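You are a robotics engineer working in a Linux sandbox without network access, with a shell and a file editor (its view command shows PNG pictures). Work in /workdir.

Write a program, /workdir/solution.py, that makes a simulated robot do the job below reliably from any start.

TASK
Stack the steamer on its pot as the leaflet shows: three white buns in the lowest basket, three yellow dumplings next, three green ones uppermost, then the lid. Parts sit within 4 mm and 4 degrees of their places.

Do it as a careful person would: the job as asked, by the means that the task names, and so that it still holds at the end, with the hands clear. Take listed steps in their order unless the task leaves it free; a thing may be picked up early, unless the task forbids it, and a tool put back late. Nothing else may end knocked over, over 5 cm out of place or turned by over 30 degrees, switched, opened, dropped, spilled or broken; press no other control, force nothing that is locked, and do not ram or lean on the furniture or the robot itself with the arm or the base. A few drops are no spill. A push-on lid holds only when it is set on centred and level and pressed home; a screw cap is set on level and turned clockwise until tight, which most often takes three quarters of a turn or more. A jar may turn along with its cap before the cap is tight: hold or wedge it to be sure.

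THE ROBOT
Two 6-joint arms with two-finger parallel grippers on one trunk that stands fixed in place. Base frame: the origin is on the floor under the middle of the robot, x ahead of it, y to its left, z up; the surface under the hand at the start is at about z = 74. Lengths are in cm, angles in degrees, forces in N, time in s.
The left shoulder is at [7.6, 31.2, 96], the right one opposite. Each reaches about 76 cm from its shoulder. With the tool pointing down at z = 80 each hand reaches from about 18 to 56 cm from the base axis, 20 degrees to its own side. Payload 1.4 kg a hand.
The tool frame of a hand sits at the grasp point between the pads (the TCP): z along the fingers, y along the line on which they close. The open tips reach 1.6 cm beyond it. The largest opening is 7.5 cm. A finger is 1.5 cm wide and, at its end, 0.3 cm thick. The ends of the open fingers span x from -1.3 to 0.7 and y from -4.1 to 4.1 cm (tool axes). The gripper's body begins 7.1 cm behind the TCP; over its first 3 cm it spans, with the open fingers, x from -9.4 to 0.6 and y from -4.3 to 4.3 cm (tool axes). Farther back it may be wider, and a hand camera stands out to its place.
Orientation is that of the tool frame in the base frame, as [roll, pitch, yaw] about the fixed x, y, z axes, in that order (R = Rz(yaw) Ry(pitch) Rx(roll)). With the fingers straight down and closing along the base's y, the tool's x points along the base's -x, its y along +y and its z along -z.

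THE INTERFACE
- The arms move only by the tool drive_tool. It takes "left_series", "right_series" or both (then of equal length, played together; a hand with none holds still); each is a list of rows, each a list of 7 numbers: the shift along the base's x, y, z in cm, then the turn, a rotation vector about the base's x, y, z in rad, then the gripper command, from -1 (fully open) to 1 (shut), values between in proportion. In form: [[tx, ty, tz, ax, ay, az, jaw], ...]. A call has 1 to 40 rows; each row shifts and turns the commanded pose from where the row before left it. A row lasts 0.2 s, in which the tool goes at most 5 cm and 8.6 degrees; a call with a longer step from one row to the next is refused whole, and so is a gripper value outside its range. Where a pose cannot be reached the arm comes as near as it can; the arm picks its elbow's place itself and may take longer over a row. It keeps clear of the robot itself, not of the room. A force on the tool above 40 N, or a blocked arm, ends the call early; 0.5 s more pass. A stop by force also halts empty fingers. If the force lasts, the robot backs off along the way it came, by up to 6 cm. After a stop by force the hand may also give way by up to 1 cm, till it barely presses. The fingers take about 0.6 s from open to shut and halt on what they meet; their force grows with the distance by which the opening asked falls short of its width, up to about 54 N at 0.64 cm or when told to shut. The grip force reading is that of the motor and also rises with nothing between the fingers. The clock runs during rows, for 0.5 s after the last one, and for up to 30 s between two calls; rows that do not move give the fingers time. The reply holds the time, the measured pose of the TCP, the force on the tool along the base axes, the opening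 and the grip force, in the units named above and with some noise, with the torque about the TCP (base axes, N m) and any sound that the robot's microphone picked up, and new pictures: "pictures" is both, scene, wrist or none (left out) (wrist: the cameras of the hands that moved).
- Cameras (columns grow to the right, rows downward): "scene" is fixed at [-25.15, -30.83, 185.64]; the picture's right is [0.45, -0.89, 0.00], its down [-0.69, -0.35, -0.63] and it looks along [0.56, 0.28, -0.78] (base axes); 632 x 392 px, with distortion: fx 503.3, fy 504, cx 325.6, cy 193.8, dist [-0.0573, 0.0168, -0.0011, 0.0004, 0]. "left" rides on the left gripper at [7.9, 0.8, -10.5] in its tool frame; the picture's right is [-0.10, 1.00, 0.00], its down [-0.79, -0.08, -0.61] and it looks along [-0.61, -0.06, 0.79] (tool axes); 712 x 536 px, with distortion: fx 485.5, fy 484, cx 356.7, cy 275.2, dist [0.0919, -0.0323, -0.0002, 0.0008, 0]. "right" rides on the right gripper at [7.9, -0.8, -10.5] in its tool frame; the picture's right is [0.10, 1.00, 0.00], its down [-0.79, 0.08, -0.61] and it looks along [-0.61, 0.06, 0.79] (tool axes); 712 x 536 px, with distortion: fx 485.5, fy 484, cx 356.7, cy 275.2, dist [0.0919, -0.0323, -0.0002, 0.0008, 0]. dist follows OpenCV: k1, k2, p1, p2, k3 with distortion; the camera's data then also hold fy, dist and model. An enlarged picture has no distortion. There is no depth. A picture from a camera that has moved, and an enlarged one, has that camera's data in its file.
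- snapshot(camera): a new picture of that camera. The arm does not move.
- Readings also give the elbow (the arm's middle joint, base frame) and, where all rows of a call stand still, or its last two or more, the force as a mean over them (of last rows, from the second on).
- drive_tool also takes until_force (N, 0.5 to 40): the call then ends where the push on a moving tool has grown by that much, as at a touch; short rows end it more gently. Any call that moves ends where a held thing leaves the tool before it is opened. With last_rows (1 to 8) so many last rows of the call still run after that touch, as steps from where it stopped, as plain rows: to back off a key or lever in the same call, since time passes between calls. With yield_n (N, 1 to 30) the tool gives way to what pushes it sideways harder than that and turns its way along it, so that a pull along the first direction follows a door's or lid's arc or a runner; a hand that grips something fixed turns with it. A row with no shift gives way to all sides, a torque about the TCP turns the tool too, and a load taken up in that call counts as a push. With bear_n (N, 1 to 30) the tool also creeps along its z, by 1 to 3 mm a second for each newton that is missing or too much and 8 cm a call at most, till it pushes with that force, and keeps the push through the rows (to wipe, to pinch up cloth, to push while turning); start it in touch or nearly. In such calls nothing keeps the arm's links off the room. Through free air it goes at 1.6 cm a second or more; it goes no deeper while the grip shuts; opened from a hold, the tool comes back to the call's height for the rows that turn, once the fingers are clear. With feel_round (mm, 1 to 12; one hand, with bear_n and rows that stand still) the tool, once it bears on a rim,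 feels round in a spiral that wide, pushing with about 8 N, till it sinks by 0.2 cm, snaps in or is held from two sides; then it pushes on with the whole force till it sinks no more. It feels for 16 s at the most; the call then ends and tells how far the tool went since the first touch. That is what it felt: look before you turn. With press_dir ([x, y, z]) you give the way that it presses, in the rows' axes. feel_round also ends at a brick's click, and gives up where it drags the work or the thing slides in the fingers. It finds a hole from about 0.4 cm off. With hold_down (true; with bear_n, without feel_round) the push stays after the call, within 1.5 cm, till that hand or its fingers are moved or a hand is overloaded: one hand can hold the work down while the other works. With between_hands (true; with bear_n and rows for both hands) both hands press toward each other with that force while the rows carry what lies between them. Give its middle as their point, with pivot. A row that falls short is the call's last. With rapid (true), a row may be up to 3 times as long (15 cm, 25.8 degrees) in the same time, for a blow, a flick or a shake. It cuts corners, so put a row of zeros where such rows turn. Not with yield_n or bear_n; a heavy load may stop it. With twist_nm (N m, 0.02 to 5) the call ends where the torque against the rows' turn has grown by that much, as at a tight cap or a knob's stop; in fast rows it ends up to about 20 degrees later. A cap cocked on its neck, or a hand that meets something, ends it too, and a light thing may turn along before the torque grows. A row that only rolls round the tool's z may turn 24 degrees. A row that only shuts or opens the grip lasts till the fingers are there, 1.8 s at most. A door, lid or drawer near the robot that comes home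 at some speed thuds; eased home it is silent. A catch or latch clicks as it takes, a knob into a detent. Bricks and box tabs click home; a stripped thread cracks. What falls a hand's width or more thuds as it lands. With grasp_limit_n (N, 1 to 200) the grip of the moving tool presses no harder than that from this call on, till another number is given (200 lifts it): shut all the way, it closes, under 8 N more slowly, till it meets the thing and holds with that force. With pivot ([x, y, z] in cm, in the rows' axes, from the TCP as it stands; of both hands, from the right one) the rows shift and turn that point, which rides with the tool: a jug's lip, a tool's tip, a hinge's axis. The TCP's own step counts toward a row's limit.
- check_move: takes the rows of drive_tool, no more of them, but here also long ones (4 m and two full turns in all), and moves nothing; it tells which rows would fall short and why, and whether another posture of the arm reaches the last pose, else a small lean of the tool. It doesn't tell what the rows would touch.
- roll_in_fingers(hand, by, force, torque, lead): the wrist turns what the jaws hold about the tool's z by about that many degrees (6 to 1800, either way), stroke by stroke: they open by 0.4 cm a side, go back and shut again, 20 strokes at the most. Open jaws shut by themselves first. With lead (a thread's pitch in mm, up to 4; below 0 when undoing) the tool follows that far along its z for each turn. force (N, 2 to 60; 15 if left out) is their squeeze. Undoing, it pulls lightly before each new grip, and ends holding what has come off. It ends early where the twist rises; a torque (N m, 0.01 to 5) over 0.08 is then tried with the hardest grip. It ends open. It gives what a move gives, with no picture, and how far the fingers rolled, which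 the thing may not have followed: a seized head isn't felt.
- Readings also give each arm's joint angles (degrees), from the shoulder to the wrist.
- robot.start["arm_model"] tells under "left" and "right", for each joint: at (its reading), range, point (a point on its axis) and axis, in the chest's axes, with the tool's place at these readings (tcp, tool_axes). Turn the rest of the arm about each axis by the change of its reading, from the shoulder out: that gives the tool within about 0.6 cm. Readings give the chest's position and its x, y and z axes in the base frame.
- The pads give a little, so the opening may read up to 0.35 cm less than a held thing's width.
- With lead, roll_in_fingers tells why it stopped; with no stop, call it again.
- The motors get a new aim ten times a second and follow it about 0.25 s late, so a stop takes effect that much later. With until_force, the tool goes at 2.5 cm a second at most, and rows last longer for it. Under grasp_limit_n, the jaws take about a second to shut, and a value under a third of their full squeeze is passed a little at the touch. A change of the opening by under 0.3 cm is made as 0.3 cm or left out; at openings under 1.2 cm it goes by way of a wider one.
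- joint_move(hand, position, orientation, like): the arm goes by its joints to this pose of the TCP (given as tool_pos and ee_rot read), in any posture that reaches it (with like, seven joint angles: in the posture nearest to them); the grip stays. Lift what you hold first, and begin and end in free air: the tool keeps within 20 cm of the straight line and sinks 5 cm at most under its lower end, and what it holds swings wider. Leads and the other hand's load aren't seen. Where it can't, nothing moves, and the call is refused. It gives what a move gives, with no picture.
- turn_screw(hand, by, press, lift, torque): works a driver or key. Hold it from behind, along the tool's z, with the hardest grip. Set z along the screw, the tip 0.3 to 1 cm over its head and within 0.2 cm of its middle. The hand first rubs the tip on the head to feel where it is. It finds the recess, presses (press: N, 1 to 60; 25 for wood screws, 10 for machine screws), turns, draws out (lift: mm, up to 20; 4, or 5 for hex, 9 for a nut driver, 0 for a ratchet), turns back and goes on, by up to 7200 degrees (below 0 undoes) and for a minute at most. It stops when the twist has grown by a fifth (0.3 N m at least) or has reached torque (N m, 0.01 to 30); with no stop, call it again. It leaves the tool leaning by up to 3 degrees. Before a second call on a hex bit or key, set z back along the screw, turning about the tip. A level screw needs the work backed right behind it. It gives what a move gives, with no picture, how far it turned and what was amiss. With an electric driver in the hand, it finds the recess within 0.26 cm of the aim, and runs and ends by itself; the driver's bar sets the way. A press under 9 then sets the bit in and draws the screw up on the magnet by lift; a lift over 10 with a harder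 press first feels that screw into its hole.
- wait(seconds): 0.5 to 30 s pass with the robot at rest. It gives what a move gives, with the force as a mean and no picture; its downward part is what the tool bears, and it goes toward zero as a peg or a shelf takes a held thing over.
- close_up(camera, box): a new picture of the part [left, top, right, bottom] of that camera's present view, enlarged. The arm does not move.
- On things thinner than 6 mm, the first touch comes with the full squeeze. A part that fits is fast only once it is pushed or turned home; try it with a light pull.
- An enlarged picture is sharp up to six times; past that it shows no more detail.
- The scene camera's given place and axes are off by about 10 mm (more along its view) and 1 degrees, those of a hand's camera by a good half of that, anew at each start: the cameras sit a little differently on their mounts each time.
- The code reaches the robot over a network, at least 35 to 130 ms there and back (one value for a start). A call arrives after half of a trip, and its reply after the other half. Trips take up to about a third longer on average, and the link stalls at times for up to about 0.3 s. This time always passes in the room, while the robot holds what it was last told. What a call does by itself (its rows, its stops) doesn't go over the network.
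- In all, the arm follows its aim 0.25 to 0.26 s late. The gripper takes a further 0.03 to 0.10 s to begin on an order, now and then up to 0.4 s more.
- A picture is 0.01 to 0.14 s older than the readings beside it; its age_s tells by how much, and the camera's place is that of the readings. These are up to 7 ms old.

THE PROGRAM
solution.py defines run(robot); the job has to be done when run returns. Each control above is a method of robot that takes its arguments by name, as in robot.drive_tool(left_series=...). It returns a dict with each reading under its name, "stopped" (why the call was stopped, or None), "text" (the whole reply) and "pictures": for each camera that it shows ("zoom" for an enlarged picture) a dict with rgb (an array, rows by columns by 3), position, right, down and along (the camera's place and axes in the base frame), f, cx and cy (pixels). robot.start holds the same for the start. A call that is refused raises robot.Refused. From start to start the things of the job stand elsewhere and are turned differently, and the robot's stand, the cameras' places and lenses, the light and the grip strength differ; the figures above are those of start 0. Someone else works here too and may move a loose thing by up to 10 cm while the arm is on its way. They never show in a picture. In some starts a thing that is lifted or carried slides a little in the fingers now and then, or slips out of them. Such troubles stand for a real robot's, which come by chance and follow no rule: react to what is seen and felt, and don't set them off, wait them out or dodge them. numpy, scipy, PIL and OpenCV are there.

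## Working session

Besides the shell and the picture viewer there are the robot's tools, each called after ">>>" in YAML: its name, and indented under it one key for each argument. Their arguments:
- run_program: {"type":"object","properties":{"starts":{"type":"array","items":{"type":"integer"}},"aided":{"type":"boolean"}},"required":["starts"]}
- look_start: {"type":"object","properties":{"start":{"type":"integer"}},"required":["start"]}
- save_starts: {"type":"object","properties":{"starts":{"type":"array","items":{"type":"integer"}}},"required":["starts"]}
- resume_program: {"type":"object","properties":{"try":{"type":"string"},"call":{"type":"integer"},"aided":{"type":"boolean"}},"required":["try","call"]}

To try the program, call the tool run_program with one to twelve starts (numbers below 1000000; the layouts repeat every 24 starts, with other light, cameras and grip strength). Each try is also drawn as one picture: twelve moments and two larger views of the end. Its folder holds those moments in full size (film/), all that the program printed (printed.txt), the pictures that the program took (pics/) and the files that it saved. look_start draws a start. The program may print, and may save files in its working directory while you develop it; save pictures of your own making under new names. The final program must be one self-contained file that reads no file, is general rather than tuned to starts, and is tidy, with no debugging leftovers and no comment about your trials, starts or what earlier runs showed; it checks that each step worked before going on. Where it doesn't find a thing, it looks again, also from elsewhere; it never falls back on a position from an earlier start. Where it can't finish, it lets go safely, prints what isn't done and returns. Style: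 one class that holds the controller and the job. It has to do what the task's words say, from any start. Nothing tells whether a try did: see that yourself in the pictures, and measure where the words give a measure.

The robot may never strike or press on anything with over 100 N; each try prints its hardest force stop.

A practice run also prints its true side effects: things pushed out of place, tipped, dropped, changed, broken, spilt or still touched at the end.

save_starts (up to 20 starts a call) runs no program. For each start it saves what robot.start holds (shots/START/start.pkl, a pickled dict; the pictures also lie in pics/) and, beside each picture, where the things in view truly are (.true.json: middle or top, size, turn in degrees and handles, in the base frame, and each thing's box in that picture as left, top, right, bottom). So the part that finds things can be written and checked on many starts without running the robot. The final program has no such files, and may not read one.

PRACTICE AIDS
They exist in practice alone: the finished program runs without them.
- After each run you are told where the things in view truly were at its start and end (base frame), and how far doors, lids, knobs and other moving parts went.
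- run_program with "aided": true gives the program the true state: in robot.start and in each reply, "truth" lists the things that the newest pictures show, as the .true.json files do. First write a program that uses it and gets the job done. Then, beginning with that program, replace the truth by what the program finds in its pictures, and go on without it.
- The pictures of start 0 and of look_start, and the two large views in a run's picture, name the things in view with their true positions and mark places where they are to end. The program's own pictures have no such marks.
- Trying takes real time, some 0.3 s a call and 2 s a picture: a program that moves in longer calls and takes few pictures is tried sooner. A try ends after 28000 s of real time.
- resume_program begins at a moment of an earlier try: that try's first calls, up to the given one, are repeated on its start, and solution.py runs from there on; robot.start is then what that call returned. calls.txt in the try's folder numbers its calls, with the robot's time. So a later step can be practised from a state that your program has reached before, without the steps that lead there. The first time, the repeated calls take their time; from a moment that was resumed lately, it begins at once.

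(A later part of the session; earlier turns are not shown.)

```bash
cd /workdir && cat src/d_plan.py
```

```text
    # ------------------------------------------------------------ planning
    def solve(self, hand, poses):
        """The joint readings at which the tool truly has these poses, and the room to the limits."""
        aim = poses
        for _ in range(4):
            joints, room = inverse(hand, aim)
            aim = poses @ inv(self.tool(hand, joints=joints)) @ forward(hand, joints)
        return joints, room

    def reach(self, hand, pose):
        joints, room = self.solve(hand, pose)
        if room < -0.25:
            raise Setback(f"the {hand} hand does not reach {pose[:3, 3].round(1)}")
        return joints

    def over(self, hand, pose, height):
        """A tool pose a height above another, tipped up as far as the arm's stretch needs."""
        poses = above(hand, pose, height, np.linspace(0, 3 * height, 9))
        return poses[np.argmax(np.minimum(self.solve(hand, poses)[1], 0.5))]

    def arm_balls(self, hand, joints):
        """Balls that cover an arm with its fingers and its load."""
        centres, radii = self.bulk(hand, joints)
        points = [(x, y, z) for x, z in ((0, 0), (-1, -3), (-1, -6), (-4, -5)) for y in (-3, 0, 3)]
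        load = self.arms[hand].load
        if load:
            points = np.vstack([points, apply(self.own_pose(load), surface(load.kind)[::2])])
        return np.vstack([centres, apply(self.tool(hand, joints=joints), points)]), np.r_[radii, [1.8] * len(points)]

    def clearance(self, hand, joints, opening, skip=None, load=None, other=()):
        """For each row of joints, the least gap between the arm and the room.

        skip is a thing to leave out, load one that rides in the hand, other rows of the other arm's joints.
        """
        points = np.vstack([finger(side, opening) for side in (-1, 1)])
        if load:
            points = np.vstack([points, apply(self.own_pose(load), surface(load.kind))])
        centres, radii = self.bulk(hand, joints)
        radii = np.r_[np.zeros(len(points)), radii + 0.2]
        points = np.concatenate([apply(self.tool(hand, joints=joints), points), centres], 1)
        height = points[..., 2]
        gaps = np.minimum(height - TABLE, np.maximum(points[..., 0] - TRUNK_FRONT, height - TRUNK_TOP))
        if self.board is not None:
            gaps = np.minimum(gaps, np.maximum(self.beyond_board(points), height - BOARD_TOP))
        if self.leaflet is not None:
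            local = apply(inv(self.leaflet), points)
            before = local[..., 1] + LEAFLET_LEAN * local[..., 2]
            gaps = np.minimum(gaps, np.max([before, height - LEAFLET_TOP, abs(local[..., 0]) - 32], 0))
        for thing in self.things:
            if thing is not skip and not thing.hand:
                near = abs(points - self.place(thing)).max(-1) < SHAPES[thing.kind].radius + 9
                gaps[near] = np.minimum(gaps[near], distance(thing.kind, apply(inv(self.pose(thing)), points[near])))
        balls = [(centres, sizes + ARM_MARGIN) for centres, sizes in (self.arm_balls(OTHER[hand], j) for j in other)]
        if self.base.thing:
            wire = np.c_[np.vstack([HANDLE, -HANDLE]), np.full(2 * len(HANDLE), HANDLE_HEIGHT)]
            balls.append((apply(frame(self.place(self.base.thing), self.handles * UP), wire), np.full(len(wire), 0.8)))
        for centres, sizes in balls:
            near = np.all((points > centres.min(0) - 12) & (points < centres.max(0) + 12), -1)
            gaps[near] = np.minimum(gaps[near], (cdist(points[near], centres) - sizes).min(1))
        return (gaps - radii).min(1)

    def rate(self, hand, poses, opening, lift, skip=None):
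        """How good tool poses are to come down to from lift above: by their gaps and by the arm's room."""
        gap, room = np.full((2, len(poses)), np.inf)
        some = np.flatnonzero(inverse(hand, poses)[1] > -4)
        for share in (0, 0.3, 1):
            for rows in np.array_split(some, len(some) // 400 + 1) if len(some) else ():
                joints, spare = self.solve(hand, above(hand, poses[rows], share * lift))
                room[rows] = np.minimum(room[rows], spare)
                if (spare > 0).any():
                    rows, joints = rows[spare > 0], joints[spare > 0]
                    gap[rows] = np.minimum(gap[rows], self.clearance(hand, joints, opening, skip))
            some = some[(room[some] > 0) & (gap[some] > -0.1)]
        merit = np.full(len(poses), -np.inf)
        merit[some] = np.interp(gap[some], (-0.1, 0.5, 2), (-0.6, 0.7, 1.4)) + 0.25 * np.minimum(room[some], 1.2)
        return merit

    def rate_slot(self, hand, slot, poses, opening, skip=None):
        """Rate tool poses at a slot, each at its best height for letting go: (merits, heights)."""
        drops = np.array(DROPS if slot.kind in LAYERS else [0])
        merits = np.array([self.rate(hand, frame(drop * UP) @ poses, opening + RELEASE, slot.lift, skip) - 0.9 * drop
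                           for drop in drops])
        return merits.max(0), drops[merits.argmax(0)]

    def plan_round(self, hand, thing, slot):
        """The best hold of a dumpling or the lid. It keeps its tilt and roll, but may be turned on the way.

        A roll lifts one finger over the rim of the basket.
        """
        headings, width = np.arange(0, 360, 6.0), HOLDS[thing.kind].width
        tilt, roll = grid(np.arange(18, 62, 3.0), np.arange(-24, 25, 8.0) if thing.kind in LAYERS else [0])
        grips = body_grip(thing.kind, headings, tilt[:, None], roll[:, None])
        put = self.rate_slot(hand, slot, (self.slot_pose(slot) @ grips).reshape(-1, 4, 4), width, thing)[0]
        put = put.reshape(len(tilt), -1) - (0.03 if thing.kind == "shumai" else 0.008) * abs(roll[:, None])
        some = np.argsort(-put.max(1))[:30]
        grips, put, tilt = grips[some], put[some], tilt[some]
        plans = []
        for opening, bonus in ((min(width + 2.8, FULL_OPENING), 0.1), (width + 1.8, 0), (width + 1.1, -0.3)):
            pick = self.rate(hand, (self.pose(thing) @ grips).reshape(-1, 4, 4), opening, self.lift_for(thing), thing)
            pick = pick.reshape(put.shape) + bonus
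            merit = np.minimum(pick.max(1), put.max(1)) + 0.3 * (pick.max(1) + put.max(1)) - 0.004 * tilt
            i = merit.argmax()
            plans.append(Record(hand=hand, merit=merit[i], opening=opening, grip=grips[i, pick[i].argmax()],
                                tipping=np.eye(4), end=self.slot_pose(slot) @ grips[i, put[i].argmax()]))
        return max(plans, key=lambda plan: plan.merit)

    def plan_basket(self, hand, thing, slot):
        """The best hold of a basket's wall, from which its slats can be turned along the pot's handles.

        A far basket is pinched with the hand leaning toward the robot, which tips it up into the hold.
        """
        heading, tilt, side = grid(np.arange(0, 360, 6.0), np.arange(12, 62, 4.0), (-1, 1))
        grips = wall_grip(heading, tilt, side)
        slats = self.handles + wrap(self.slat_bearing(thing) - self.handles, 180) - bearing(self.pose(thing)[:3, 0])
        ends = self.slot_pose(slot) @ spin(2, -slats) @ grips
        fits = self.rate_slot(hand, slot, ends, HOLDS["basket"].width, thing)[0].reshape(60, -1)
        rows = np.arange(60)
        choices = np.array([fits[(rows + k) % 60] - 0.1 * abs(wrap(k, 30)) - (k % 30 > 0) - (k > 0) for k in rows])
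        put, turns = choices.max(0).ravel(), 6.0 * choices.argmax(0).ravel()
        plans = []
        for lean in (0, 8, 16, 24, 32, 40):
            pivot = frame(grips[:, :3, 3])
            tipping = pivot @ frame(turn=-lean * side[:, None] * level(heading)) @ inv(pivot)
            pick = np.full(len(put), -np.inf)
            some = np.isfinite(put)
            pick[some] = self.rate(hand, self.pose(thing) @ (tipping @ grips)[some], 4.0, self.lift_for(thing))
            merit = np.minimum(pick, put) + 0.3 * (pick + put) - 0.03 * lean - 0.006 * tilt
            i = merit.argmax()
            plans.append(Record(hand=hand, merit=merit[i], opening=4.0, grip=tipping[i] @ grips[i], tipping=tipping[i],
                                end=self.slot_pose(slot) @ spin(2, turns[i] - slats) @ grips[i]))
            if merit[i] > 1.8:
                break
        return max(plans, key=lambda plan: plan.merit)

    def plan(self, thing, slot):
        """The best plan of both hands; the nearer one is preferred."""
        planner = self.plan_basket if thing.kind == "basket" else self.plan_round
        plans = [planner(hand, thing, slot) for hand in HANDS]
        return max(plans, key=lambda plan: plan.merit - 0.02 * norm(self.place(thing) - shoulder(plan.hand)))

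    def plan_setting(self, thing, slot):
        """The best pose, relative to its slot, in which to let go of a held thing. A dumpling may be tipped."""
        turns = np.arange(0, 360, 3.0)
        cost = 0.002 * abs(wrap(self.handles + turns - bearing(self.pose(thing)[:3, 0])))
        if thing.kind == "basket":
            cost = 0.03 * abs(wrap(turns, 180)) + 2 * (abs(wrap(turns, 180)) > 1)
            turns = turns - thing.slats
        tips = [np.eye(4), *frame(0.15 * UP, 6 * level(np.arange(0, 360, 60)))] if thing.kind in LAYERS else [np.eye(4)]
        best = (-np.inf, None)
        for i, tip in enumerate(tips):
            settings = spin(2, turns) @ tip
            poses = self.slot_pose(slot) @ settings @ inv(self.own_pose(thing))
            merits, drops = self.rate_slot(thing.hand, slot, poses, self.posture[thing.hand].opening)
            merits -= cost + 0.4 * (i > 0)
            k = merits.argmax()
            best = max(best, (merits[k], frame(drops[k] * UP) @ settings[k]), key=lambda choice: choice[0])
            if best[0] > 0.6:
                break
        print("   setting merit %.2f" % best[0], best[1] is not None and step(np.eye(4), best[1]).round(2), "held", step(np.eye(4), self.own_pose(thing)).round(2))  # DEV
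        if best[1] is None:
            raise Setback(f"the {thing.kind} cannot be set down as it is held")
        return best[1]

    def route(self, hand, goal):
        """Joint waypoints to a goal: straight if that is clear, else over the lowest clear arc."""
        start = self.posture[hand].joints

        def gaps(rows):
            return self.clearance(hand, rows, self.posture[hand].opening, load=self.arms[hand].load,
                                  other=[self.posture[OTHER[hand]].joints])

        def raised(joints, height, back):
            pose = forward(hand, joints)
            place = pose[:3, 3] - back * level(joints[0]) + max(height - pose[2, 3], 0) * UP
            poses = frame(place, -np.outer(np.arange(0, 42, 3), level(joints[0] + 90))) @ frame(-pose[:3, 3]) @ pose
            options, room = inverse(hand, poses)
            return options[np.argmax(room > 0.2)] if (room > 0.2).any() else joints

        ends, at_ends = forward(hand, np.array([start, goal]))[:, :3, 3], gaps(np.array([start, goal]))
        if at_ends[1] < 0:
            raise Setback(f"no room for the {hand} hand at {ends[1].round(1)}")
        arcs = sorted(((rise, *backs) for rise in (-9, 0, 2, 4, 7, 11, 16, 22) for backs in
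                       ((0, 0), (0, 7), (7, 0), (7, 7), (14, 14))), key=lambda arc: arc[0] + 0.4 * sum(arc[1:]))
        fair = []
        for rise, first, last in arcs:
            height = ends[:, 2].max() + rise if rise >= 0 else 0
            path = np.array([start, raised(start, height, first), raised(goal, height, last), goal])
            rows = np.vstack([np.linspace(a, b, int(abs(b - a).max() / 1.2) + 2) for a, b in zip(path, path[1:])])
            away = norm(forward(hand, rows)[:, None, :3, 3] - ends, axis=2)
            wanted, found = np.minimum((at_ends - 0.25 + 0.2 * away).min(1), 2.2), gaps(rows)
            spare = (found - wanted).min()
            if spare >= 0 and self.is_allowed(hand, rows):
                print("   route", hand[0], rise, first, last, "ends", at_ends.round(1), "least %.1f" % found.min())  # DEV
                return path[1:]
            if spare < 0 and (found > np.minimum(wanted, 1.2) - 0.2).all():
                fair.append((spare, path, rows))
        for _, path, rows in sorted(fair, key=lambda choice: -choice[0])[:3]:
            if self.is_allowed(hand, rows):
                print("   route fair", hand[0], round(_, 2), "ends", at_ends.round(1), "least %.1f" % gaps(rows).min())  # DEV
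                return path[1:]
        raise Setback(f"no clear way for the {hand} hand")

    def is_allowed(self, hand, joints):
        """Whether the robot itself would let the tool follow these rows of joints."""
        joints = joints[np.linspace(0, len(joints) - 1, 30).astype(int)]
        poses = forward(hand, np.vstack([self.arms[hand].aim, joints[1:]]))
        text = self.robot.check_move(**self.series(hand, step(poses[:-1], poses[1:])))["text"]
        if "short by" in text: print("CHECK", text[:300])  # DEV
        return "short by" not in text

    def viewpoint(self, hand, target, steepness, busy=(), unlike=()):
        """Joints from which a hand's camera has a good view of a place, clear of the other arm's poses."""
        heading, slant, span, roll = grid(bearing(target - shoulder(hand)) + np.arange(-72, 73, 12.0),
                                          steepness + np.arange(-35, 15, 7.0), (25, 29, 33, 38, 44),
                                          np.arange(-120, 121, 30.0))
        sights = tool_pose(target, heading, 90 - slant) @ frame(-np.outer(span, UP), np.outer(roll, UP))
        lens, poses = sights[:, :3, 3], sights @ spin(1, VIEW_LEAD) @ frame(-self.mount(hand)[:3, 3])
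        joints, room = self.solve(hand, poses)
        merit = (-abs(slant - steepness) / 8 - abs(span - 28) / 8 - abs(joints[:, 4:]).sum(1) / 200
                 - abs(joints - self.posture[hand].joints).max(1) / 200)
        for used in unlike:
            merit -= 3 * (norm(lens - used, axis=1) < 12)
        some = np.flatnonzero((room > 0.8) & (poses[:, 2, 3] > TABLE + 12) & (slant > 10))
        some = some[np.argsort(-merit[some])[:600]]
        if len(some):
            other = [self.posture[OTHER[hand]].joints, *busy]
            merit = merit[some] + 3 * np.minimum(self.clearance(hand, joints[some], FULL_OPENING, other=other) - 3, 0)
            for row in busy or other:
                centres, radii = self.arm_balls(OTHER[hand], row)
                for spot in target + 6 * level(np.arange(0, 360, 45.0)):
                    along = np.maximum(unit(lens[some] - spot) @ (centres - spot).T, 0)
                    hit = (norm(centres - spot, axis=1) ** 2 - along ** 2 < radii ** 2).any(1)
                    merit -= 0.4 * hit / max(len(busy), 1)
            k = some[merit.argmax()]; print("   viewpoint", hand[0], "merit %.1f" % merit.max(), "heading %.0f" % heading[k], "slant", slant[k], "span", span[k], "roll", roll[k])  # DEV
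            if merit.max() > -7:
                return joints[some[merit.argmax()]]
        raise Setback(f"the {hand} camera has no view of {target.round(1)}")
```

```bash
cd /workdir && cat src/e_move.py
```

```text
    # ------------------------------------------------------------ moving
    def take_in(self, reply, hand=None, path=()):
        """Note a reply's readings. The slack in a joint's gear follows the way that it last went."""
        posture = {}
        for name in HANDS:
            joints, slack = self.read_joints(reply, name), self.posture[name].slack
            stops = [self.posture[name].joints, *(path[:-1] if name == hand else ()), joints]
            for change in np.diff(stops, axis=0):
                slack = np.clip(slack - change / BACKLASH, -1, 1)
            posture[name] = Record(joints=joints, slack=slack, opening=reply[name + "_gripper_width"])
        self.assume(posture)

    def series(self, hand, rows):
        jaw = self.arms[hand].jaw
        return {hand + "_series": [[*row[:3].tolist(), *np.radians(row[3:]).tolist(), jaw] for row in rows]}

    def play(self, hand, rows, path=(), **options):
        """Send rows to a hand. Whatever ends them early is a setback."""
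        for first in range(0, len(rows), 40):
            reply = self.robot.drive_tool(**self.series(hand, rows[first:first + 40]), **options)
            self.take_in(reply, hand, path)
            short = reply["stopped"] or "short by" in reply["text"]
            if short: print("SHORT", self.robot.n, reply["stopped"], [l for l in reply["text"].split("\n") if "short by" in l])  # DEV
            if self.has_lost_load(hand):
                thing, self.arms[hand].load = self.arms[hand].load, None
                self.realign(hand, reply)
                self.lose(thing)
                raise Setback(f"the {thing.kind} slipped out of the {hand} hand")
            if short:
                self.realign(hand, reply)
                raise Setback(f"the {hand} hand was stopped")

    def realign(self, hand, reply):
        """After a call that ended early, give the arm a known aim again, at which it stays where it is."""
        joints = self.posture[hand].joints
        self.arms[hand].aim = joints + self.lag(hand, joints, np.zeros(6))
        pose = forward(hand, self.arms[hand].aim)
        angles = Rotation.from_matrix(pose[:3, :3]).as_euler("xyz", degrees=True)
        with suppress(self.robot.Refused):
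            self.take_in(self.robot.joint_move(hand=hand, position=pose[:3, 3].tolist(), orientation=angles.tolist(),
                                               like=list(reply[hand + "_joint angles"])))

    def has_lost_load(self, hand):
        load = self.arms[hand].load
        return bool(load) and self.posture[hand].opening < 0.55 * HOLDS[load.kind].width

    def lag(self, hand, joints, way):
        """How far each joint's aim must lie beyond it for it to move that way (0: to stay put)."""
        arm = self.arms[hand]
        own, load = weight_torques(hand, joints), np.zeros(6)
        if arm.load:
            centre = apply(self.own_pose(arm.load), [2 * UP])[0]
            load = weight_torques(hand, joints, [(6, centre, HOLDS[arm.load.kind].mass)])
        friction = FRICTION + DRAG * abs(own + load) + arm.extra_lag[(way > 0).astype(int), np.arange(6)]
        return way * friction - DROOP * own - GIVE * load

    def learn_lag(self, hand, way):
        """Explain where the joints that moved have stopped: by a drift of the commanded pose, else by friction."""
        arm, joints = self.arms[hand], self.posture[hand].joints
        surprise = abs(way) * np.clip(arm.aim - joints - self.lag(hand, joints, way), -3, 3)
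        drifts = inv(step(forward(hand, arm.aim), forward(hand, arm.aim + 0.01 * np.eye(6))).T / 0.01) * DRIFT
        felt = drifts * abs(way)[:, None]
        drift = drifts @ felt.T @ np.linalg.solve(felt @ felt.T + 0.3 ** 2 * np.eye(6), surprise)
        arm.aim = arm.aim - drift
        arm.extra_lag[(way > 0).astype(int), np.arange(6)] += 0.25 * np.clip(way * (surprise - drift), -0.6, 0.6)

    def drive(self, hand, path, pace):
        """Follow joint waypoints at pace (cm a row). Each joint's aim leads it by its lag."""
        arm = self.arms[hand]
        start = joints = self.posture[hand].joints
        aims = [arm.aim]
        for goal in path:
            way = np.sign(goal - joints) * (abs(goal - joints) > 0.03)
            if way.any():
                ahead, needed = aims[-1] - joints, self.lag(hand, goal, way)
                stuck = (abs(goal - joints) < 1) & (way * (ahead - needed) > 0) & (abs(ahead - needed) < 1.5)
                taut = joints + np.where(stuck, ahead, self.lag(hand, joints, 0.85 * way))
                aims += self.subdivide(hand, aims[-1], taut, 4.5, ease=False)
                aims += self.subdivide(hand, taut, goal + np.where(stuck, ahead, needed), pace, ease=True)
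                start, joints = joints, goal
        if len(aims) > 1:
            poses = forward(hand, np.array(aims + aims[-1:]))
            arm.aim = aims[-1]
            self.play(hand, step(poses[:-1], poses[1:]), path)
            moved = self.posture[hand].joints - start
            self.learn_lag(hand, np.sign(moved) * (abs(moved) > (0.25 if len(path) == 1 else 1.5)))

    @staticmethod
    def subdivide(hand, start, end, pace, ease):
        """Aims from start to end, one a row."""
        shares = np.linspace(0, 1, 41)
        poses = forward(hand, start + shares[:, None] * (end - start))
        steps = step(poses[:-1], poses[1:])
        rows = np.r_[0, np.cumsum(np.maximum(norm(steps[:, :3], axis=1), norm(steps[:, 3:], axis=1) / 1.8))] / pace
        times = np.linspace(0, 1, int(rows[-1] * (1.5 if ease else 1)) + 2)[1:]
        if ease:
            times = times ** 2 * (3 - 2 * times)
        return [start + share * (end - start) for share in np.interp(times * rows[-1], rows, shares)]

    def travel(self, hand, joints):
        """Go a long way. If the other arm is in the way and free, it is parked first."""
        try:
            path = self.route(hand, joints)
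        except Setback:
            if self.arms[OTHER[hand]].load:
                raise
            self.park(OTHER[hand])
            path = self.route(hand, joints)
        self.drive(hand, path, 2.5 if self.arms[hand].load else 4.0)

    def park(self, hand):
        self.drive(hand, self.route(hand, inverse(hand, tool_pose(*PARKED[hand]))[0]), 4.0)

    def slide(self, hand, *poses):
        """Go a short way, slowly and straight."""
        self.drive(hand, self.solve(hand, np.array(poses))[0], 0.8)

    def sunk(self, hand, goal, point):
        """The joints at which the shoulder alone has lowered a point of the tool to the height of its goal."""
        joints = self.posture[hand].joints
        for _ in range(2):
            heights = apply(self.tool(hand, joints=joints + np.outer((0, 1), SHOULDER_LIFT)), [point])[:, 0, 2]
            joints = joints + SHOULDER_LIFT * (apply(goal, [point])[0, 2] - heights[0]) / (heights[1] - heights[0])
        return joints

    def settle(self, hand, goal, tolerance, point=(0, 0, 0), tries=6, hovering=False):
        """Trim a point of the tool onto its goal, or, hovering, to where the shoulder will lower it onto it.

        Shoulder and elbow move in jerks, so they are used last.
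        """
        for _ in range(tries):
            joints = self.sunk(hand, goal, point) if hovering else self.posture[hand].joints
            poses = self.tool(hand, joints=joints + 0.1 * np.eye(7, 6, -1)) @ frame(point)
            error = step(poses[0], goal @ frame(point)) / tolerance
            if abs(error).max() < 1:
                return True
            for used in ((1, hovering, 0, 1, 1, 1), (1, 1, 0, 1, 1, 1), (1, 1, 1, 1, 1, 1)):
                slopes = step(poses[0], poses[1:]).T / 0.1 / np.array(tolerance)[:, None] * used
                change = np.linalg.solve(slopes.T @ slopes + 0.05 * np.eye(6), slopes.T @ error)
                if abs(error - slopes @ change).max() < 0.7:
                    break
            change[abs(slopes * change).max(0) < 0.3] = 0
            change *= min(1, 5 / (abs(change).max() + 1e-9))
            if hovering and abs(change[1]) < 0.4:
                change[1] = 0
            self.drive(hand, [self.posture[hand].joints + change], 0.6)
        return False

    def open(self, hand, opening):
        self.arms[hand].jaw = max(1 - 2 * opening / FULL_OPENING, -1.0)
        self.arms[hand].load = None
        self.play(hand, np.zeros((3, 6)))

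    def close(self, hand, force):
        """Shut the fingers with a limited force, and return the width at which they halt."""
        self.arms[hand].jaw = 1.0
        for _ in range(6):
            before = self.posture[hand].opening
            self.play(hand, np.zeros((3, 6)), grasp_limit_n=force)
            if before - self.posture[hand].opening < 0.04:
                break
        return self.posture[hand].opening

    def look(self, hand):
        self.take_in(self.robot.wait(seconds=0.5))
        return self.study(self.develop(hand, self.robot.snapshot(camera=hand)["pictures"][hand]))
```

```bash
cd /workdir && cat src/f_job.py
```

```text
    # ------------------------------------------------------------ surveying
    def survey(self):
        """Look over the table from both sides, learn the arms' errors and find all parts."""
        views = []
        for hand in HANDS:
            self.drive(hand, [inverse(hand, tool_pose(*PARKED[hand]))[0]], 4.0)
        for hand in HANDS:
            for pose in SURVEY[hand]:
                self.drive(hand, [inverse(hand, tool_pose(*pose))[0]], 4.0)
                views.append(self.look(hand))
            self.drive(hand, [inverse(hand, tool_pose(*PARKED[hand]))[0]], 4.0)
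        now = self.posture
        for hand in HANDS:
            self.learn_fingertips([view for view in views if view.hand == hand])
        self.rough_in(views)
        self.covariance *= 3
        for hand in HANDS:
            self.learn_fingertips([view for view in views if view.hand == hand])
        for view in views:
            self.enter(view)
        self.find_board(views)
        for kind, count in PARTS.items():
            self.discover(kind, views, count)
        for view in views:
            self.study(view)
        self.assume(now)
        self.homes = [(thing.kind, self.place(thing)) for thing in self.things if thing.kind != "pot"]
        self.take_pot(views if self.of_kind("pot") else self.seek("pot"))
        self.leaflet = frame(self.place(self.base.thing), self.handles * UP) @ frame((0, -LEAFLET_BEHIND, 0))

    def take_pot(self, views):
        """Make the pot that these views show the base of the stack."""
        self.base.thing, now = self.of_kind("pot")[0], self.posture
        self.handles = self.read_handles(views, self.base.thing)
        self.assume(now)

    def of_kind(self, kind):
        return [thing for thing in self.things if thing.kind == kind]

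    def lose(self, thing):
        """Strike off a thing that is not where it was thought to be."""
        self.last_places[thing.kind] = self.place(thing)
        self.things.remove(thing)
        for slot in (self.base, *self.slots):
            if slot.thing is thing:
                slot.thing = None

    def seek(self, kind):
        """Look for a missing part: round the place where it was, then all over the table. Returns the views."""
        targets = [(np.array([x, y, TABLE]), np.inf) for x, y in SEARCH_PLACES]
        if kind in self.last_places:
            place = self.last_places.pop(kind)
            below = [self.place(t)[2] for t in self.things if norm((self.place(t) - place)[:2]) < WALL]
            targets[:0] = [(np.array([*place[:2], max(below, default=TABLE) + 2]), 16)] * 3
        views = []
        for target, reach in targets:
            last = views[-1].hand if views else None
            hand = min(HANDS, key=lambda name: norm(target - shoulder(name)) + 15 * (name == last))
            try:
                self.travel(hand, self.viewpoint(hand, target, 60, unlike=[view.pose[:3, 3] for view in views]))
            except Setback as setback:
                print(setback)
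                continue
            views.append(self.look(hand))
            now = self.posture
            found = len(views) > 1 and self.discover(kind, views, PARTS[kind] - len(self.of_kind(kind)), target, reach)
            for view in views if found else ():
                self.study(view)
            self.assume(now)
            if found:
                return views
        raise Setback(f"a {kind} is not to be found")

    # ------------------------------------------------------------ the leaflet
    def lay_out(self):
        """The leaflet's steps, each a list of slots to fill."""
        def slot(kind, below, offset=(0, 0, 0)):
            lift = 5.8 if kind in LAYERS else FOOT + 3.0
            self.slots.append(Record(kind=kind, below=below, offset=offset, lift=lift, thing=None, tries=0))
            return self.slots[-1]

        steps, below = [], self.base
        for kind in LAYERS:
            below = slot("basket", below)
            steps += [[below], [slot(kind, below, RING * level(angle)) for angle in (-90, 30, 150)]]
        return steps + [[slot("lid", below)]]

    def slot_places(self, slot):
        """Where a slot's part belongs, as told by the part below it and as told by the pot."""
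        below = slot.below.thing
        middle = self.place(below) + (FLOOR if slot.kind in LAYERS else SHAPES[below.kind].height - FOOT) * UP
        turn = wrap(self.slat_bearing(below) - self.handles, 180) if below.kind == "basket" else 0
        bases = frame([middle, (*self.place(self.base.thing)[:2], middle[2])], np.outer(self.handles + np.r_[turn, 0], UP))
        return apply(bases, [slot.offset])[:, 0]

    def slot_pose(self, slot):
        """The pose to aim at: between the two places, as far as the play of a seat allows."""
        near, far = self.slot_places(slot)
        return frame(near + unit(far - near) * min(0.5 * norm(far - near), 0.12), self.handles * UP)

    def misfit(self, slot):
        """How far a slot's part is off: sideways, in height, in tilt and in the turn of its slats."""
        pose = self.pose(slot.thing)
        off = pose[:3, 3] - self.slot_places(slot)
        turn = wrap(self.slat_bearing(slot.thing) - self.handles, 180) if slot.kind == "basket" else 0
        return np.array([norm(off[:, :2], axis=1).max(), abs(off[0, 2]), np.degrees(norm(pose[:2, 2])), abs(turn)])

    def is_right(self, slot):
        """Whether a placed part is to stay. The limits widen with each new try."""
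        limits = np.array(SOFT_LIMITS if slot.kind in LAYERS else LIMITS)
        return (self.misfit(slot) < limits * (0.9 + 0.1 * slot.tries)).all()

    # ------------------------------------------------------------ picking and placing
    def lift_for(self, thing):
        """How far above its grip the hand must be to clear a thing, and the basket that it may lie in."""
        within = any(norm((self.place(thing) - self.place(basket))[:2]) < WALL for basket in self.of_kind("basket"))
        return 5.8 if within and thing.kind in LAYERS else LIFT

    def confirm(self, hand, thing):
        """Look whether a thing and its loose neighbours are still where they were."""
        self.look(hand)
        placed = [slot.thing for slot in self.slots]
        for other in self.things:
            loose = other is thing or not (other in placed or self.riders(other))
            if loose and other.misses and norm(self.place(other) - self.place(thing)) < 15:
                self.lose(other)
                raise Setback(f"a {other.kind} is no longer where it was")

    def inspect(self, thing, hands):
        """Measure how a thing lies in the hand, where it may have slid."""
        self.loosen(thing, CARRIED)
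        seen = [thing in self.look(hand).seen for hand in hands]
        if thing.misses and not any(seen):
            raise Setback(f"the {thing.kind} is not seen in the {thing.hand} hand")

    def pick(self, thing, plan):
        hand, lift, hold = plan.hand, self.lift_for(thing), HOLDS[thing.kind]
        arm = self.arms[hand]

        def goal(height):
            return self.over(hand, self.pose(thing) @ plan.grip, height)

        self.open(hand, plan.opening)
        self.travel(hand, self.reach(hand, goal(lift)))
        thing.misses = 0
        self.confirm(hand, thing)
        self.settle(hand, goal(lift), ROUGH, tries=3)
        arm.retreat = lift
        self.slide(hand, goal(0.9))
        self.confirm(hand, thing)
        self.settle(hand, goal(0), GRASPING, hovering=True)
        self.settle(hand, goal(0), GRASPING)
        stood = self.pose(thing)
        width = self.close(hand, hold.force)
        print("closed", thing.kind, width, step(self.tool(hand), goal(0)).round(2))  # DEV
        if abs(width - hold.width) > 0.35:
            self.open(hand, plan.opening)
            self.loosen(thing, NUDGED)
            raise Setback(f"the fingers missed the {thing.kind}")
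        for slot in self.slots:
            if slot.thing is thing:
                slot.thing = None
        held = inv(self.tool(hand)) @ stood @ plan.tipping
        held[1, 3] -= (held @ inv(plan.tipping) @ plan.grip)[1, 3]
        self.reset(thing, held, SLID if thing.kind == "basket" else (0.08, 0.05, 0.08, 2, 2), hand)
        thing.slats_doubt += 4 ** 2
        arm.load = thing
        if thing.kind in LAYERS:
            depth = np.r_[0.06 * (inv(held) @ self.mount(hand))[:3, 3], 0, 0, 0]
            self.forget(arm.errors["illusion"], np.diag(ARM_ERRORS["illusion"][1]) ** 2 + np.outer(depth, depth))
            self.look(hand)
        self.withdraw(hand)

    def put(self, thing, slot, post):
        """Carry the held thing to its slot and let go there, while the other hand watches from its post."""
        hand, observer = thing.hand, OTHER[thing.hand]

        def goal(height):
            return self.over(hand, self.slot_pose(slot) @ setting @ inv(self.own_pose(thing)), height)

        def settle(height, tolerance, **options):
            return self.settle(hand, goal(height), tolerance, self.own_pose(thing)[:3, 3], **options)

        def lower(height):
            sunk = self.sunk(hand, frame(height * UP) @ goal(0), self.own_pose(thing)[:3, 3])
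            self.drive(hand, [sunk], 0.3)

        setting = self.plan_setting(thing, slot)
        for _ in range(3):
            self.travel(hand, self.reach(hand, goal(slot.lift + 0.5)))
            if abs(self.posture[observer].joints - post).max() > 5:
                self.travel(observer, post)
            self.inspect(thing, (hand, observer))
            if slot.below.thing.misses > 1:
                raise Setback(f"the {slot.below.kind} is no longer where it was")
            setting = self.plan_setting(thing, slot)
            if norm(step(self.tool(hand), goal(slot.lift))) < 10:
                break
        settle(slot.lift, ROUGH)
        self.arms[hand].retreat = slot.lift
        if thing.kind in LAYERS:
            self.slide(hand, goal(1.0))
            settle(0, AIMING, hovering=True)
            lower(0)
            settle(0, SETTING, tries=3)
        else:
            for _ in range(4):
                self.slide(hand, goal(FOOT + 0.8))
                self.inspect(thing, (observer,))
                setting = self.plan_setting(thing, slot)
                settle(0, SEATING, hovering=True)
                lower(-0.3)
                self.inspect(thing, (observer,))
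                error = step(self.slot_pose(slot), self.pose(thing))
                turn = wrap(self.slat_bearing(thing) - self.handles, 180) if thing.kind == "basket" else 0
                print("seated?", error.round(2), round(turn, 1))  # DEV
                if error[2] < 0.3 and norm(error[:2]) < 0.2 and abs(turn) < 1.5:
                    break
        self.release(hand, self.slot_pose(slot)[2, 3], slot)

    def release(self, hand, height, slot=None):
        """Let go of what a hand holds, which then rests at a height, and draw the hand away."""
        thing = self.arms[hand].load
        self.leave(thing, height, (0.15, 0.15, 0.03, 0.5, 0.5) if thing.kind in LAYERS else (0.2, 0.2, 0.25, 2, 2))
        thing.slats_doubt += 2 ** 2
        if slot:
            slot.thing = thing
            slot.tries += 1
            self.loosen(slot.below.thing, (0.04, 0.04, 0, 0, 0))
        self.open(hand, self.posture[hand].opening + RELEASE)
        self.withdraw(hand)

    def withdraw(self, hand):
        """Take the hand up out of what it is in. Empty fingers are first drawn back along their length."""
        arm = self.arms[hand]
        height, arm.retreat = arm.retreat, 0
        if height and arm.load:
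            self.slide(hand, self.over(hand, self.tool(hand), height))
        elif height:
            back = self.tool(hand) @ frame((0, 0, -1.5))
            self.slide(hand, self.over(hand, back, 1.2), self.over(hand, back, height))

    def put_aside(self, hand):
        """Set what a hand holds down on a free place where such a part has stood."""
        thing = self.arms[hand].load
        homes = [place for kind, place in self.homes if (kind in LAYERS) == (thing.kind in LAYERS) and all(
            norm((self.place(other) - place)[:2]) > 0.97 * (SHAPES[other.kind].radius + SHAPES[thing.kind].radius)
            for other in self.things if other is not thing)]
        places = frame(np.reshape(homes, (-1, 1, 3)), np.outer(np.arange(0, 360, 10), UP)).reshape(-1, 4, 4)
        poses = frame(0.25 * UP) @ places @ inv(self.own_pose(thing))
        merits = self.rate(hand, poses, self.posture[hand].opening + RELEASE, LIFT)
        if not np.isfinite(merits).any():
            raise Setback(f"there is no place to set the {thing.kind} down")
        best = merits.argmax()
        self.travel(hand, self.reach(hand, self.over(hand, poses[best], LIFT)))
        self.arms[hand].retreat = LIFT
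        self.slide(hand, self.over(hand, poses[best], 0.8))
        self.settle(hand, poses[best], SETTING)
        self.release(hand, places[best, 2, 3])
        self.loosen(thing, NUDGED)

    # ------------------------------------------------------------ the job
    def choose(self, slot):
        """The part for a slot, and the plan for it. One that has strayed into the basket comes first."""
        taken = [other.thing for other in self.slots]
        free = [slot.thing] if slot.thing else [thing for thing in self.of_kind(slot.kind) if thing not in taken]
        strays = [thing for thing in free if norm((self.place(thing) - self.place(self.base.thing))[:2]) < WALL]
        options = []
        for thing in sorted(strays or free, key=lambda t: -self.place(t)[1]):
            plan = self.plan(thing, slot)
            options.append((plan.merit, thing, plan))
            print("plan", thing.kind, self.place(thing).round(1), plan.hand, round(plan.merit, 2), round(plan.opening, 1),  # DEV
                  "tilt", np.degrees(np.arccos(-plan.end[2, 2])).round(), "incline", np.degrees(np.arcsin(plan.end[2, 1])).round(), "lean", norm(step(np.eye(4), plan.tipping)[3:]).round(),  # DEV
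                  "heads", bearing((self.pose(thing) @ plan.grip)[:3, 2]).round(), bearing(plan.end[:3, 2]).round())  # DEV
            if plan.merit > 0.8:
                break
        merit, thing, plan = max(options, key=lambda option: option[0])
        if not np.isfinite(merit):
            raise Setback(f"no hold was found for a {slot.kind}")
        return thing, plan

    def fill(self, slot):
        self.recover()
        thing, plan = self.choose(slot)
        hand, observer = plan.hand, OTHER[plan.hand]
        busy = [self.solve(hand, above(hand, plan.end, height))[0] for height in (0, slot.lift + 0.5)]
        target = self.place(slot.below.thing) + 7 * UP
        post = self.viewpoint(observer, target, 22 if slot.kind in LAYERS else 50, busy)
        if abs(self.posture[observer].joints - post).max() > 5:
            self.travel(observer, post)
        self.pick(thing, plan)
        self.put(thing, slot, post)

    def review(self, slots):
        """Look at the parts of a step with both cameras, until each has been seen twice."""
        things = [slot.thing for slot in slots]
        target = np.mean([self.place(thing) for thing in things], 0) + 3 * UP
        hands = sorted(HANDS, key=lambda hand: norm(self.tool(hand)[:3, 3] - target))
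        views = []
        for hand in hands * 2:
            with suppress(Setback):
                steepness = 70 if slots[0].kind in LAYERS else 55
                self.travel(hand, self.viewpoint(hand, target, steepness, unlike=[view.pose[:3, 3] for view in views]))
                views.append(self.look(hand))
            sightings = [sum(thing in view.seen for view in views) for thing in things]
            if min(sightings) >= 2:
                break
        for slot in slots: print("reviewed", slot.kind, self.misfit(slot).round(2), sightings)  # DEV
        for thing, count in zip(things, sightings):
            if not count:
                if thing.misses:
                    self.lose(thing)
                raise Setback(f"the {thing.kind} is not seen at its place")

    def free_hands(self):
        for hand in HANDS:
            self.withdraw(hand)
            if self.arms[hand].load:
                self.put_aside(hand)

    def recover(self):
        """Get ready for a pick: the hands are free, and all parts are known."""
        self.free_hands()
        placed = [slot.thing for slot in self.slots]
        for thing in list(self.things):
            if thing.misses > 1 and thing not in placed and not self.riders(thing):
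                self.lose(thing)
        for kind, count in PARTS.items():
            while len(self.of_kind(kind)) < count:
                views = self.seek(kind)
                if kind == "pot":
                    self.take_pot(views)

    def complete(self, slots):
        """Do one step of the leaflet, and mend it until it is right."""
        for _ in range(8 + 2 * len(slots)):
            try:
                for slot in slots:
                    if not slot.thing:
                        self.fill(slot)
                self.free_hands()
                self.review(slots)
                wrong = [slot for slot in slots if not self.is_right(slot)]
                if not wrong:
                    return
                for slot in wrong:
                    self.fill(slot)
            except Setback as setback:
                print(setback)
        raise Setback(f"the step with the {slots[0].kind} did not succeed")

    def run(self):
        steps = self.lay_out()
        try:
            self.survey()
            for slots in steps:
                self.complete(slots)
        except (Setback, self.robot.Refused) as trouble:
            print("Stopped:", trouble)
        try:
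            self.free_hands()
            for hand in HANDS:
                self.travel(hand, inverse(hand, tool_pose(*PARKED[hand]))[0])
        except (Setback, self.robot.Refused) as trouble:
            print("The hands are not parked:", trouble)
        undone = [slot.kind for slot in self.slots if not slot.thing or (self.misfit(slot) > TASK_LIMITS).any()]
        print("Not in place: " + ", ".join(undone) if undone else "The steamer is stacked.")


def run(robot):
    Steamer(robot).run()
```

```bash
cd /workdir && sed -n 310,434p src/a_head.py; sed -n 1,100p src/b_est.py
```

```text
    grey = (light > np.percentile(light, 50)) & (abs(red) < 0.25) & (abs(blue) < 0.3)
    white = light.max()
    if grey.any():
        red, blue, white = red - np.median(red[grey]), blue - np.median(blue[grey]), np.median(light[grey])
    plain = (abs(red) < 0.15) & (blue > -0.2)
    return {"green": (red < -0.14) & (blue < -0.25), "pink": (red > 0.14) & (blue > -0.22),
            "yellow": (red > -0.02) & (blue < -0.16), "plain": plain,
            "white": plain & (light > white - 0.6), "dark": light < white - 0.6}


def outline(kind, eye):
    """Points and tangents of the edges that a part shows to an eye, all in the part's frame."""
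    shape = SHAPES[kind]
    points, tangents = [], []
    if kind in LAYERS:
        sight = eye - (0, 0, shape.height / 2)
        first = unit(np.cross(sight, (1e-3, 0, 1)))
        circle = level(np.arange(0, 361, 2.0))
        normals = circle[:, :1] * first + circle[:, 1:2] * np.cross(unit(sight), first)
        normals = unit(normals + sight * 0.85 * shape.radius / (sight @ sight))
        radii, heights = np.array(shape.hull).T
        outermost = (np.outer(norm(normals[:, :2], axis=1), radii) + np.outer(normals[:, 2], heights)).argmax(1)
        edge = np.c_[unit(normals[:, :2]) * radii[outermost, None], heights[outermost]]
        lengths = np.r_[0, np.cumsum(norm(np.cross(np.diff(edge, axis=0), unit(sight)), axis=1))]
        edge = np.stack([np.interp(np.arange(40) / 40 * lengths[-1], lengths, column) for column in edge.T], 1)
        points.append(edge)
        tangents.append(unit(np.roll(edge, 1, 0) - np.roll(edge, -1, 0)))
    else:
        outward = level(np.arange(0, 360, np.clip(norm(eye) / 6, 2, 5)))
        for radius, height, half in shape.rings:
            ring = outward * radius + (0, 0, height)
            sight = unit(eye - ring)
            keep = (sight * outward).sum(1) * (1 if "near" in half else -1) > 0.02
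            if "face" in half:
                keep &= sight[:, 2] > 0.25
            points.append(ring[keep])
            tangents.append(np.cross(UP, outward[keep]))
    for radius, bottom, top in shape.sides:
        heights = np.arange(bottom, top, 0.4)
        if norm(eye[:2]) > max(1.1 * radius, 0.5 * eye[2]):
            for side in (-1, 1):
                angle = bearing(eye) + side * np.degrees(np.arccos(radius / norm(eye[:2])))
                points.append(radius * level(angle) + np.outer(heights, UP))
                tangents.append(np.tile(UP, (len(heights), 1)))
    return np.vstack(points), np.vstack(tangents)


def distance(kind, points):
    """How far points lie outside a part (below 0: inside), in the part's frame."""
    radius, height = np.hypot(points[..., 0], points[..., 1]), points[..., 2]
    least = np.inf
    for inner, outer, bottom, top in SHAPES[kind].solids:
        out = np.maximum(radius - outer, inner - radius) if inner else radius - outer
        up = np.maximum(height - top, bottom - height)
        least = np.minimum(least, np.hypot(np.maximum(out, 0), np.maximum(up, 0)) + np.minimum(np.maximum(out, up), 0))
    return least


def surface(kind):
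    """Points on a part's rims, in its frame."""
    circle = level(np.arange(0, 360, 30.0 if kind in LAYERS else 12.0))
    rims = SHAPES[kind].hull[:4] if kind in LAYERS else [(7.0, 0), (7.9, FOOT), SHAPES[kind].rings[0][:2]]
    return np.vstack([radius * circle + (0, 0, height) for radius, height in rims])


def body_grip(kind, heading, tilt, roll):
    """The tool's pose in the frame of a dumpling or the lid that it holds."""
    hold = HOLDS[kind]
    return tool_pose(hold.height * UP, heading, tilt) @ spin(2, roll) @ frame(np.negative(hold.pinch))


def wall_grip(heading, tilt, side):
    """The tool's pose in the frame of a basket whose wall it pinches."""
    height = HOLDS["basket"].height + np.clip(0.02 * (tilt - 45), -0.2, 0.4)
    return tool_pose(WALL * level(heading + 90 * side) + 0.15 * level(heading) + np.outer(height, UP), heading, tilt)


def blocks(kind, points, eye):
    """Which points a part hides from an eye, all in the part's frame."""
    ray = eye - points
    hidden = np.zeros(len(points), bool)
    a, b = (ray[:, :2] ** 2).sum(1) + 1e-9, (ray[:, :2] * points[:, :2]).sum(1)
    for inner, outer, bottom, top in SHAPES[kind].solids:
        radius = (inner + outer) / 2 if inner else outer - 0.15
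        root = np.sqrt(np.maximum(b * b - a * ((points[:, :2] ** 2).sum(1) - radius ** 2), 0))
        enter, leave = (-b - root) / a, (-b + root) / a
        for first, last in ((enter, enter), (leave, leave)) if inner else ((enter, leave),):
            first, last = np.maximum(first, 0), np.minimum(last, 1)
            heights = points[:, 2] + np.array([first, last]) * ray[:, 2]
            hidden |= (root > 0) & (first <= last) & (heights.max(0) > bottom + 0.05) & (heights.min(0) < top - 0.12)
    return hidden


def edge_pixels(view, pose, points, tangents):
    """Pixels of edge points of a part at a pose in the camera's frame, and the normals there."""
    pixels = project(view, apply(pose, points))
    along = unit(project(view, apply(pose, points + 0.05 * tangents)) - pixels)
    return pixels, along[..., ::-1] * (1, -1)


def edge_score(view, maps, poses, points, tangents):
    """For each pose, the summed edge strength under the outline and the number of points in view."""
    normals = edge_pixels(view, poses[len(poses) // 2], points, tangents)[1]
    directions = np.round(bearing(normals) / 22.5).astype(int) % 8
    pixels = project(view, apply(poses, points))
    shown = lookup(view.clear, pixels) > 0
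    return (lookup(maps, pixels, directions) * shown).sum(1) / 255, shown.sum(1)


def trace(view, pixels, normals, reach):
    """How far along each normal the picture's edge lies, and whether there is one."""
    offsets = np.arange(-reach - 1, reach + 1.1, 0.5)
    line = pixels[:, None] + offsets[:, None] * normals[:, None]
    along = normals[:, None, ::-1] * (1, -1)
    colours = sum(cv2.remap(view.soft, (line + k * along).astype(np.float32), None, cv2.INTER_LINEAR)
                  for k in (-2, 0, 2)) / 3
    slope, offsets = norm(colours[:, 2:] - colours[:, :-2], axis=2), offsets[1:-1]
    peaks = (slope[:, 1:-1] >= slope[:, :-2]) & (slope[:, 1:-1] >= slope[:, 2:])
    best = np.argmax(peaks * slope[:, 1:-1] * np.exp(-0.5 * (offsets[1:-1] / reach) ** 2), 1)
    rows = np.arange(len(pixels))
    before, at, after = (slope[rows, best + k] for k in range(3))
    shift = 0.25 * (before - after) / np.minimum(before - 2 * at + after, -1e-6)
    return offsets[best + 1] + np.clip(shift, -0.25, 0.25), peaks[rows, best] & (at > view.grain)


class Steamer:
    """The controller and the job."""

    def __init__(self, robot):
        self.robot = robot
        self.random = np.random.default_rng(0)
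        self.things, self.slots, self.homes, self.last_places = [], [], [], {}
        self.board = self.leaflet = self.handles = None
        self.base = Record(kind="pot", thing=None)
        self.state = np.concatenate([usual for _ in HANDS for usual, _ in ARM_ERRORS.values()]).astype(float)
        self.covariance = np.diag(np.concatenate([spread for _ in HANDS for _, spread in ARM_ERRORS.values()]) ** 2)
        self.arms, self.posture = {}, {}
        for i, hand in enumerate(HANDS):
            joints = self.read_joints(robot.start, hand)
            first = 6 * len(ARM_ERRORS) * i
            self.arms[hand] = Record(
                aim=joints.copy(), jaw=-1.0, extra_lag=np.zeros((2, 6)), load=None, retreat=0, astray=False,
                mount=inv(self.read_pose(robot.start, hand)) @ self.read_camera(robot.start["pictures"][hand]),
                errors={name: slice(first + 6 * k, first + 6 * k + 6) for k, name in enumerate(ARM_ERRORS)})
            self.posture[hand] = Record(joints=joints, slack=np.zeros(6), opening=FULL_OPENING)

    # ------------------------------------------------------------ readings
    @staticmethod
    def read_pose(reply, hand):
        turn = Rotation.from_euler("xyz", reply[hand + "_ee_rot"], degrees=True).as_rotvec(degrees=True)
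        return frame(reply[hand + "_tool_pos"], turn)

    @staticmethod
    def read_camera(picture):
        axes = np.array([picture["right"], picture["down"], picture["along"]], float).T
        return frame(picture["position"], Rotation.from_matrix(axes).as_rotvec(degrees=True))

    def read_joints(self, reply, hand):
        """The joint readings, sharpened by the tool's place, which is read more finely."""
        joints = np.array(reply[hand + "_joint angles"], float)[[0, 1, 3, 4, 5, 6]] - (0, 0, 0, 0, 90, 0)
        if hand == "left":
            joints *= (-1, 1, 1, 1, -1, -1)
        pose = forward(hand, joints)
        slopes = step(pose, forward(hand, joints + 0.01 * np.eye(6)))[:, :3] / 0.01
        miss = reply[hand + "_tool_pos"] - pose[:3, 3]
        return joints + slopes @ np.linalg.solve(slopes.T @ slopes + 0.02 * np.eye(3), miss)

    # ------------------------------------------------------------ the estimate
    def assume(self, posture):
        """Take the arms to be in this posture; the part of their error that is local fades."""
        for hand in HANDS:
            keep = np.exp(-norm(posture[hand].joints - self.posture[hand].joints) / 20)
            wobble = self.arms[hand].errors["wobble"]
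            self.state[wobble] *= keep
            self.covariance[wobble] *= keep
            self.covariance[:, wobble] *= keep
            self.covariance[wobble, wobble] += (1 - keep ** 2) * np.diag(ARM_ERRORS["wobble"][1]) ** 2
        self.posture = dict(posture)

    def tool(self, hand, state=None, joints=None):
        """Where the tool truly is at the present joint readings, or would be at others."""
        state = self.state if state is None else state
        joints = self.posture[hand].joints if joints is None else joints
        error = {name: state[..., part] for name, part in self.arms[hand].errors.items()}
        true = (joints + error["zero"] + error["play"] * self.posture[hand].slack
                + error["sag"] * weight_torques(hand, joints))
        stand = frame(shoulder(hand)) @ nudge(error["stand"]) @ frame(-shoulder(hand))
        return stand @ forward(hand, true) @ frame((0, 0, -12)) @ nudge(error["wobble"]) @ frame((0, 0, 12))

    def mount(self, hand, state=None):
        state = self.state if state is None else state
        return self.arms[hand].mount @ nudge(state[..., self.arms[hand].errors["mount"]])

    def camera(self, hand, state=None):
        return self.tool(hand, state) @ self.mount(hand, state)

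    def own_pose(self, thing, state=None):
        """A thing's pose in the frame of the hand that holds it, else in the room."""
        five = (self.state if state is None else state)[..., thing.part]
        return thing.origin @ frame(five[..., :3], five[..., [3, 4, 4]] * (1, 1, 0))

    def pose(self, thing, state=None):
        pose = self.own_pose(thing, state)
        return self.tool(thing.hand, state) @ pose if thing.hand else pose

    def place(self, thing):
        return self.pose(thing)[:3, 3]

    def add(self, kind, place, spread=STANDING):
        size = len(self.state)
        self.state, self.covariance = np.pad(self.state, (0, 5)), np.pad(self.covariance, (0, 5))
        thing = Record(part=slice(size, size + 5), kind=kind, hand=None, misses=0, slats=0.0, slats_doubt=np.inf)
        self.things.append(thing)
        self.reset(thing, frame(place), spread)
        return thing

    def reset(self, thing, pose, spread, hand=None):
        """Forget where a thing was, and expect it near this pose in the room or in a hand."""
        thing.origin, thing.hand = pose, hand
        self.forget(thing.part, np.diag(spread) ** 2)

    def forget(self, part, covariance):
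        self.state[part] = self.covariance[part] = self.covariance[:, part] = 0
        self.covariance[part, part] = covariance
```

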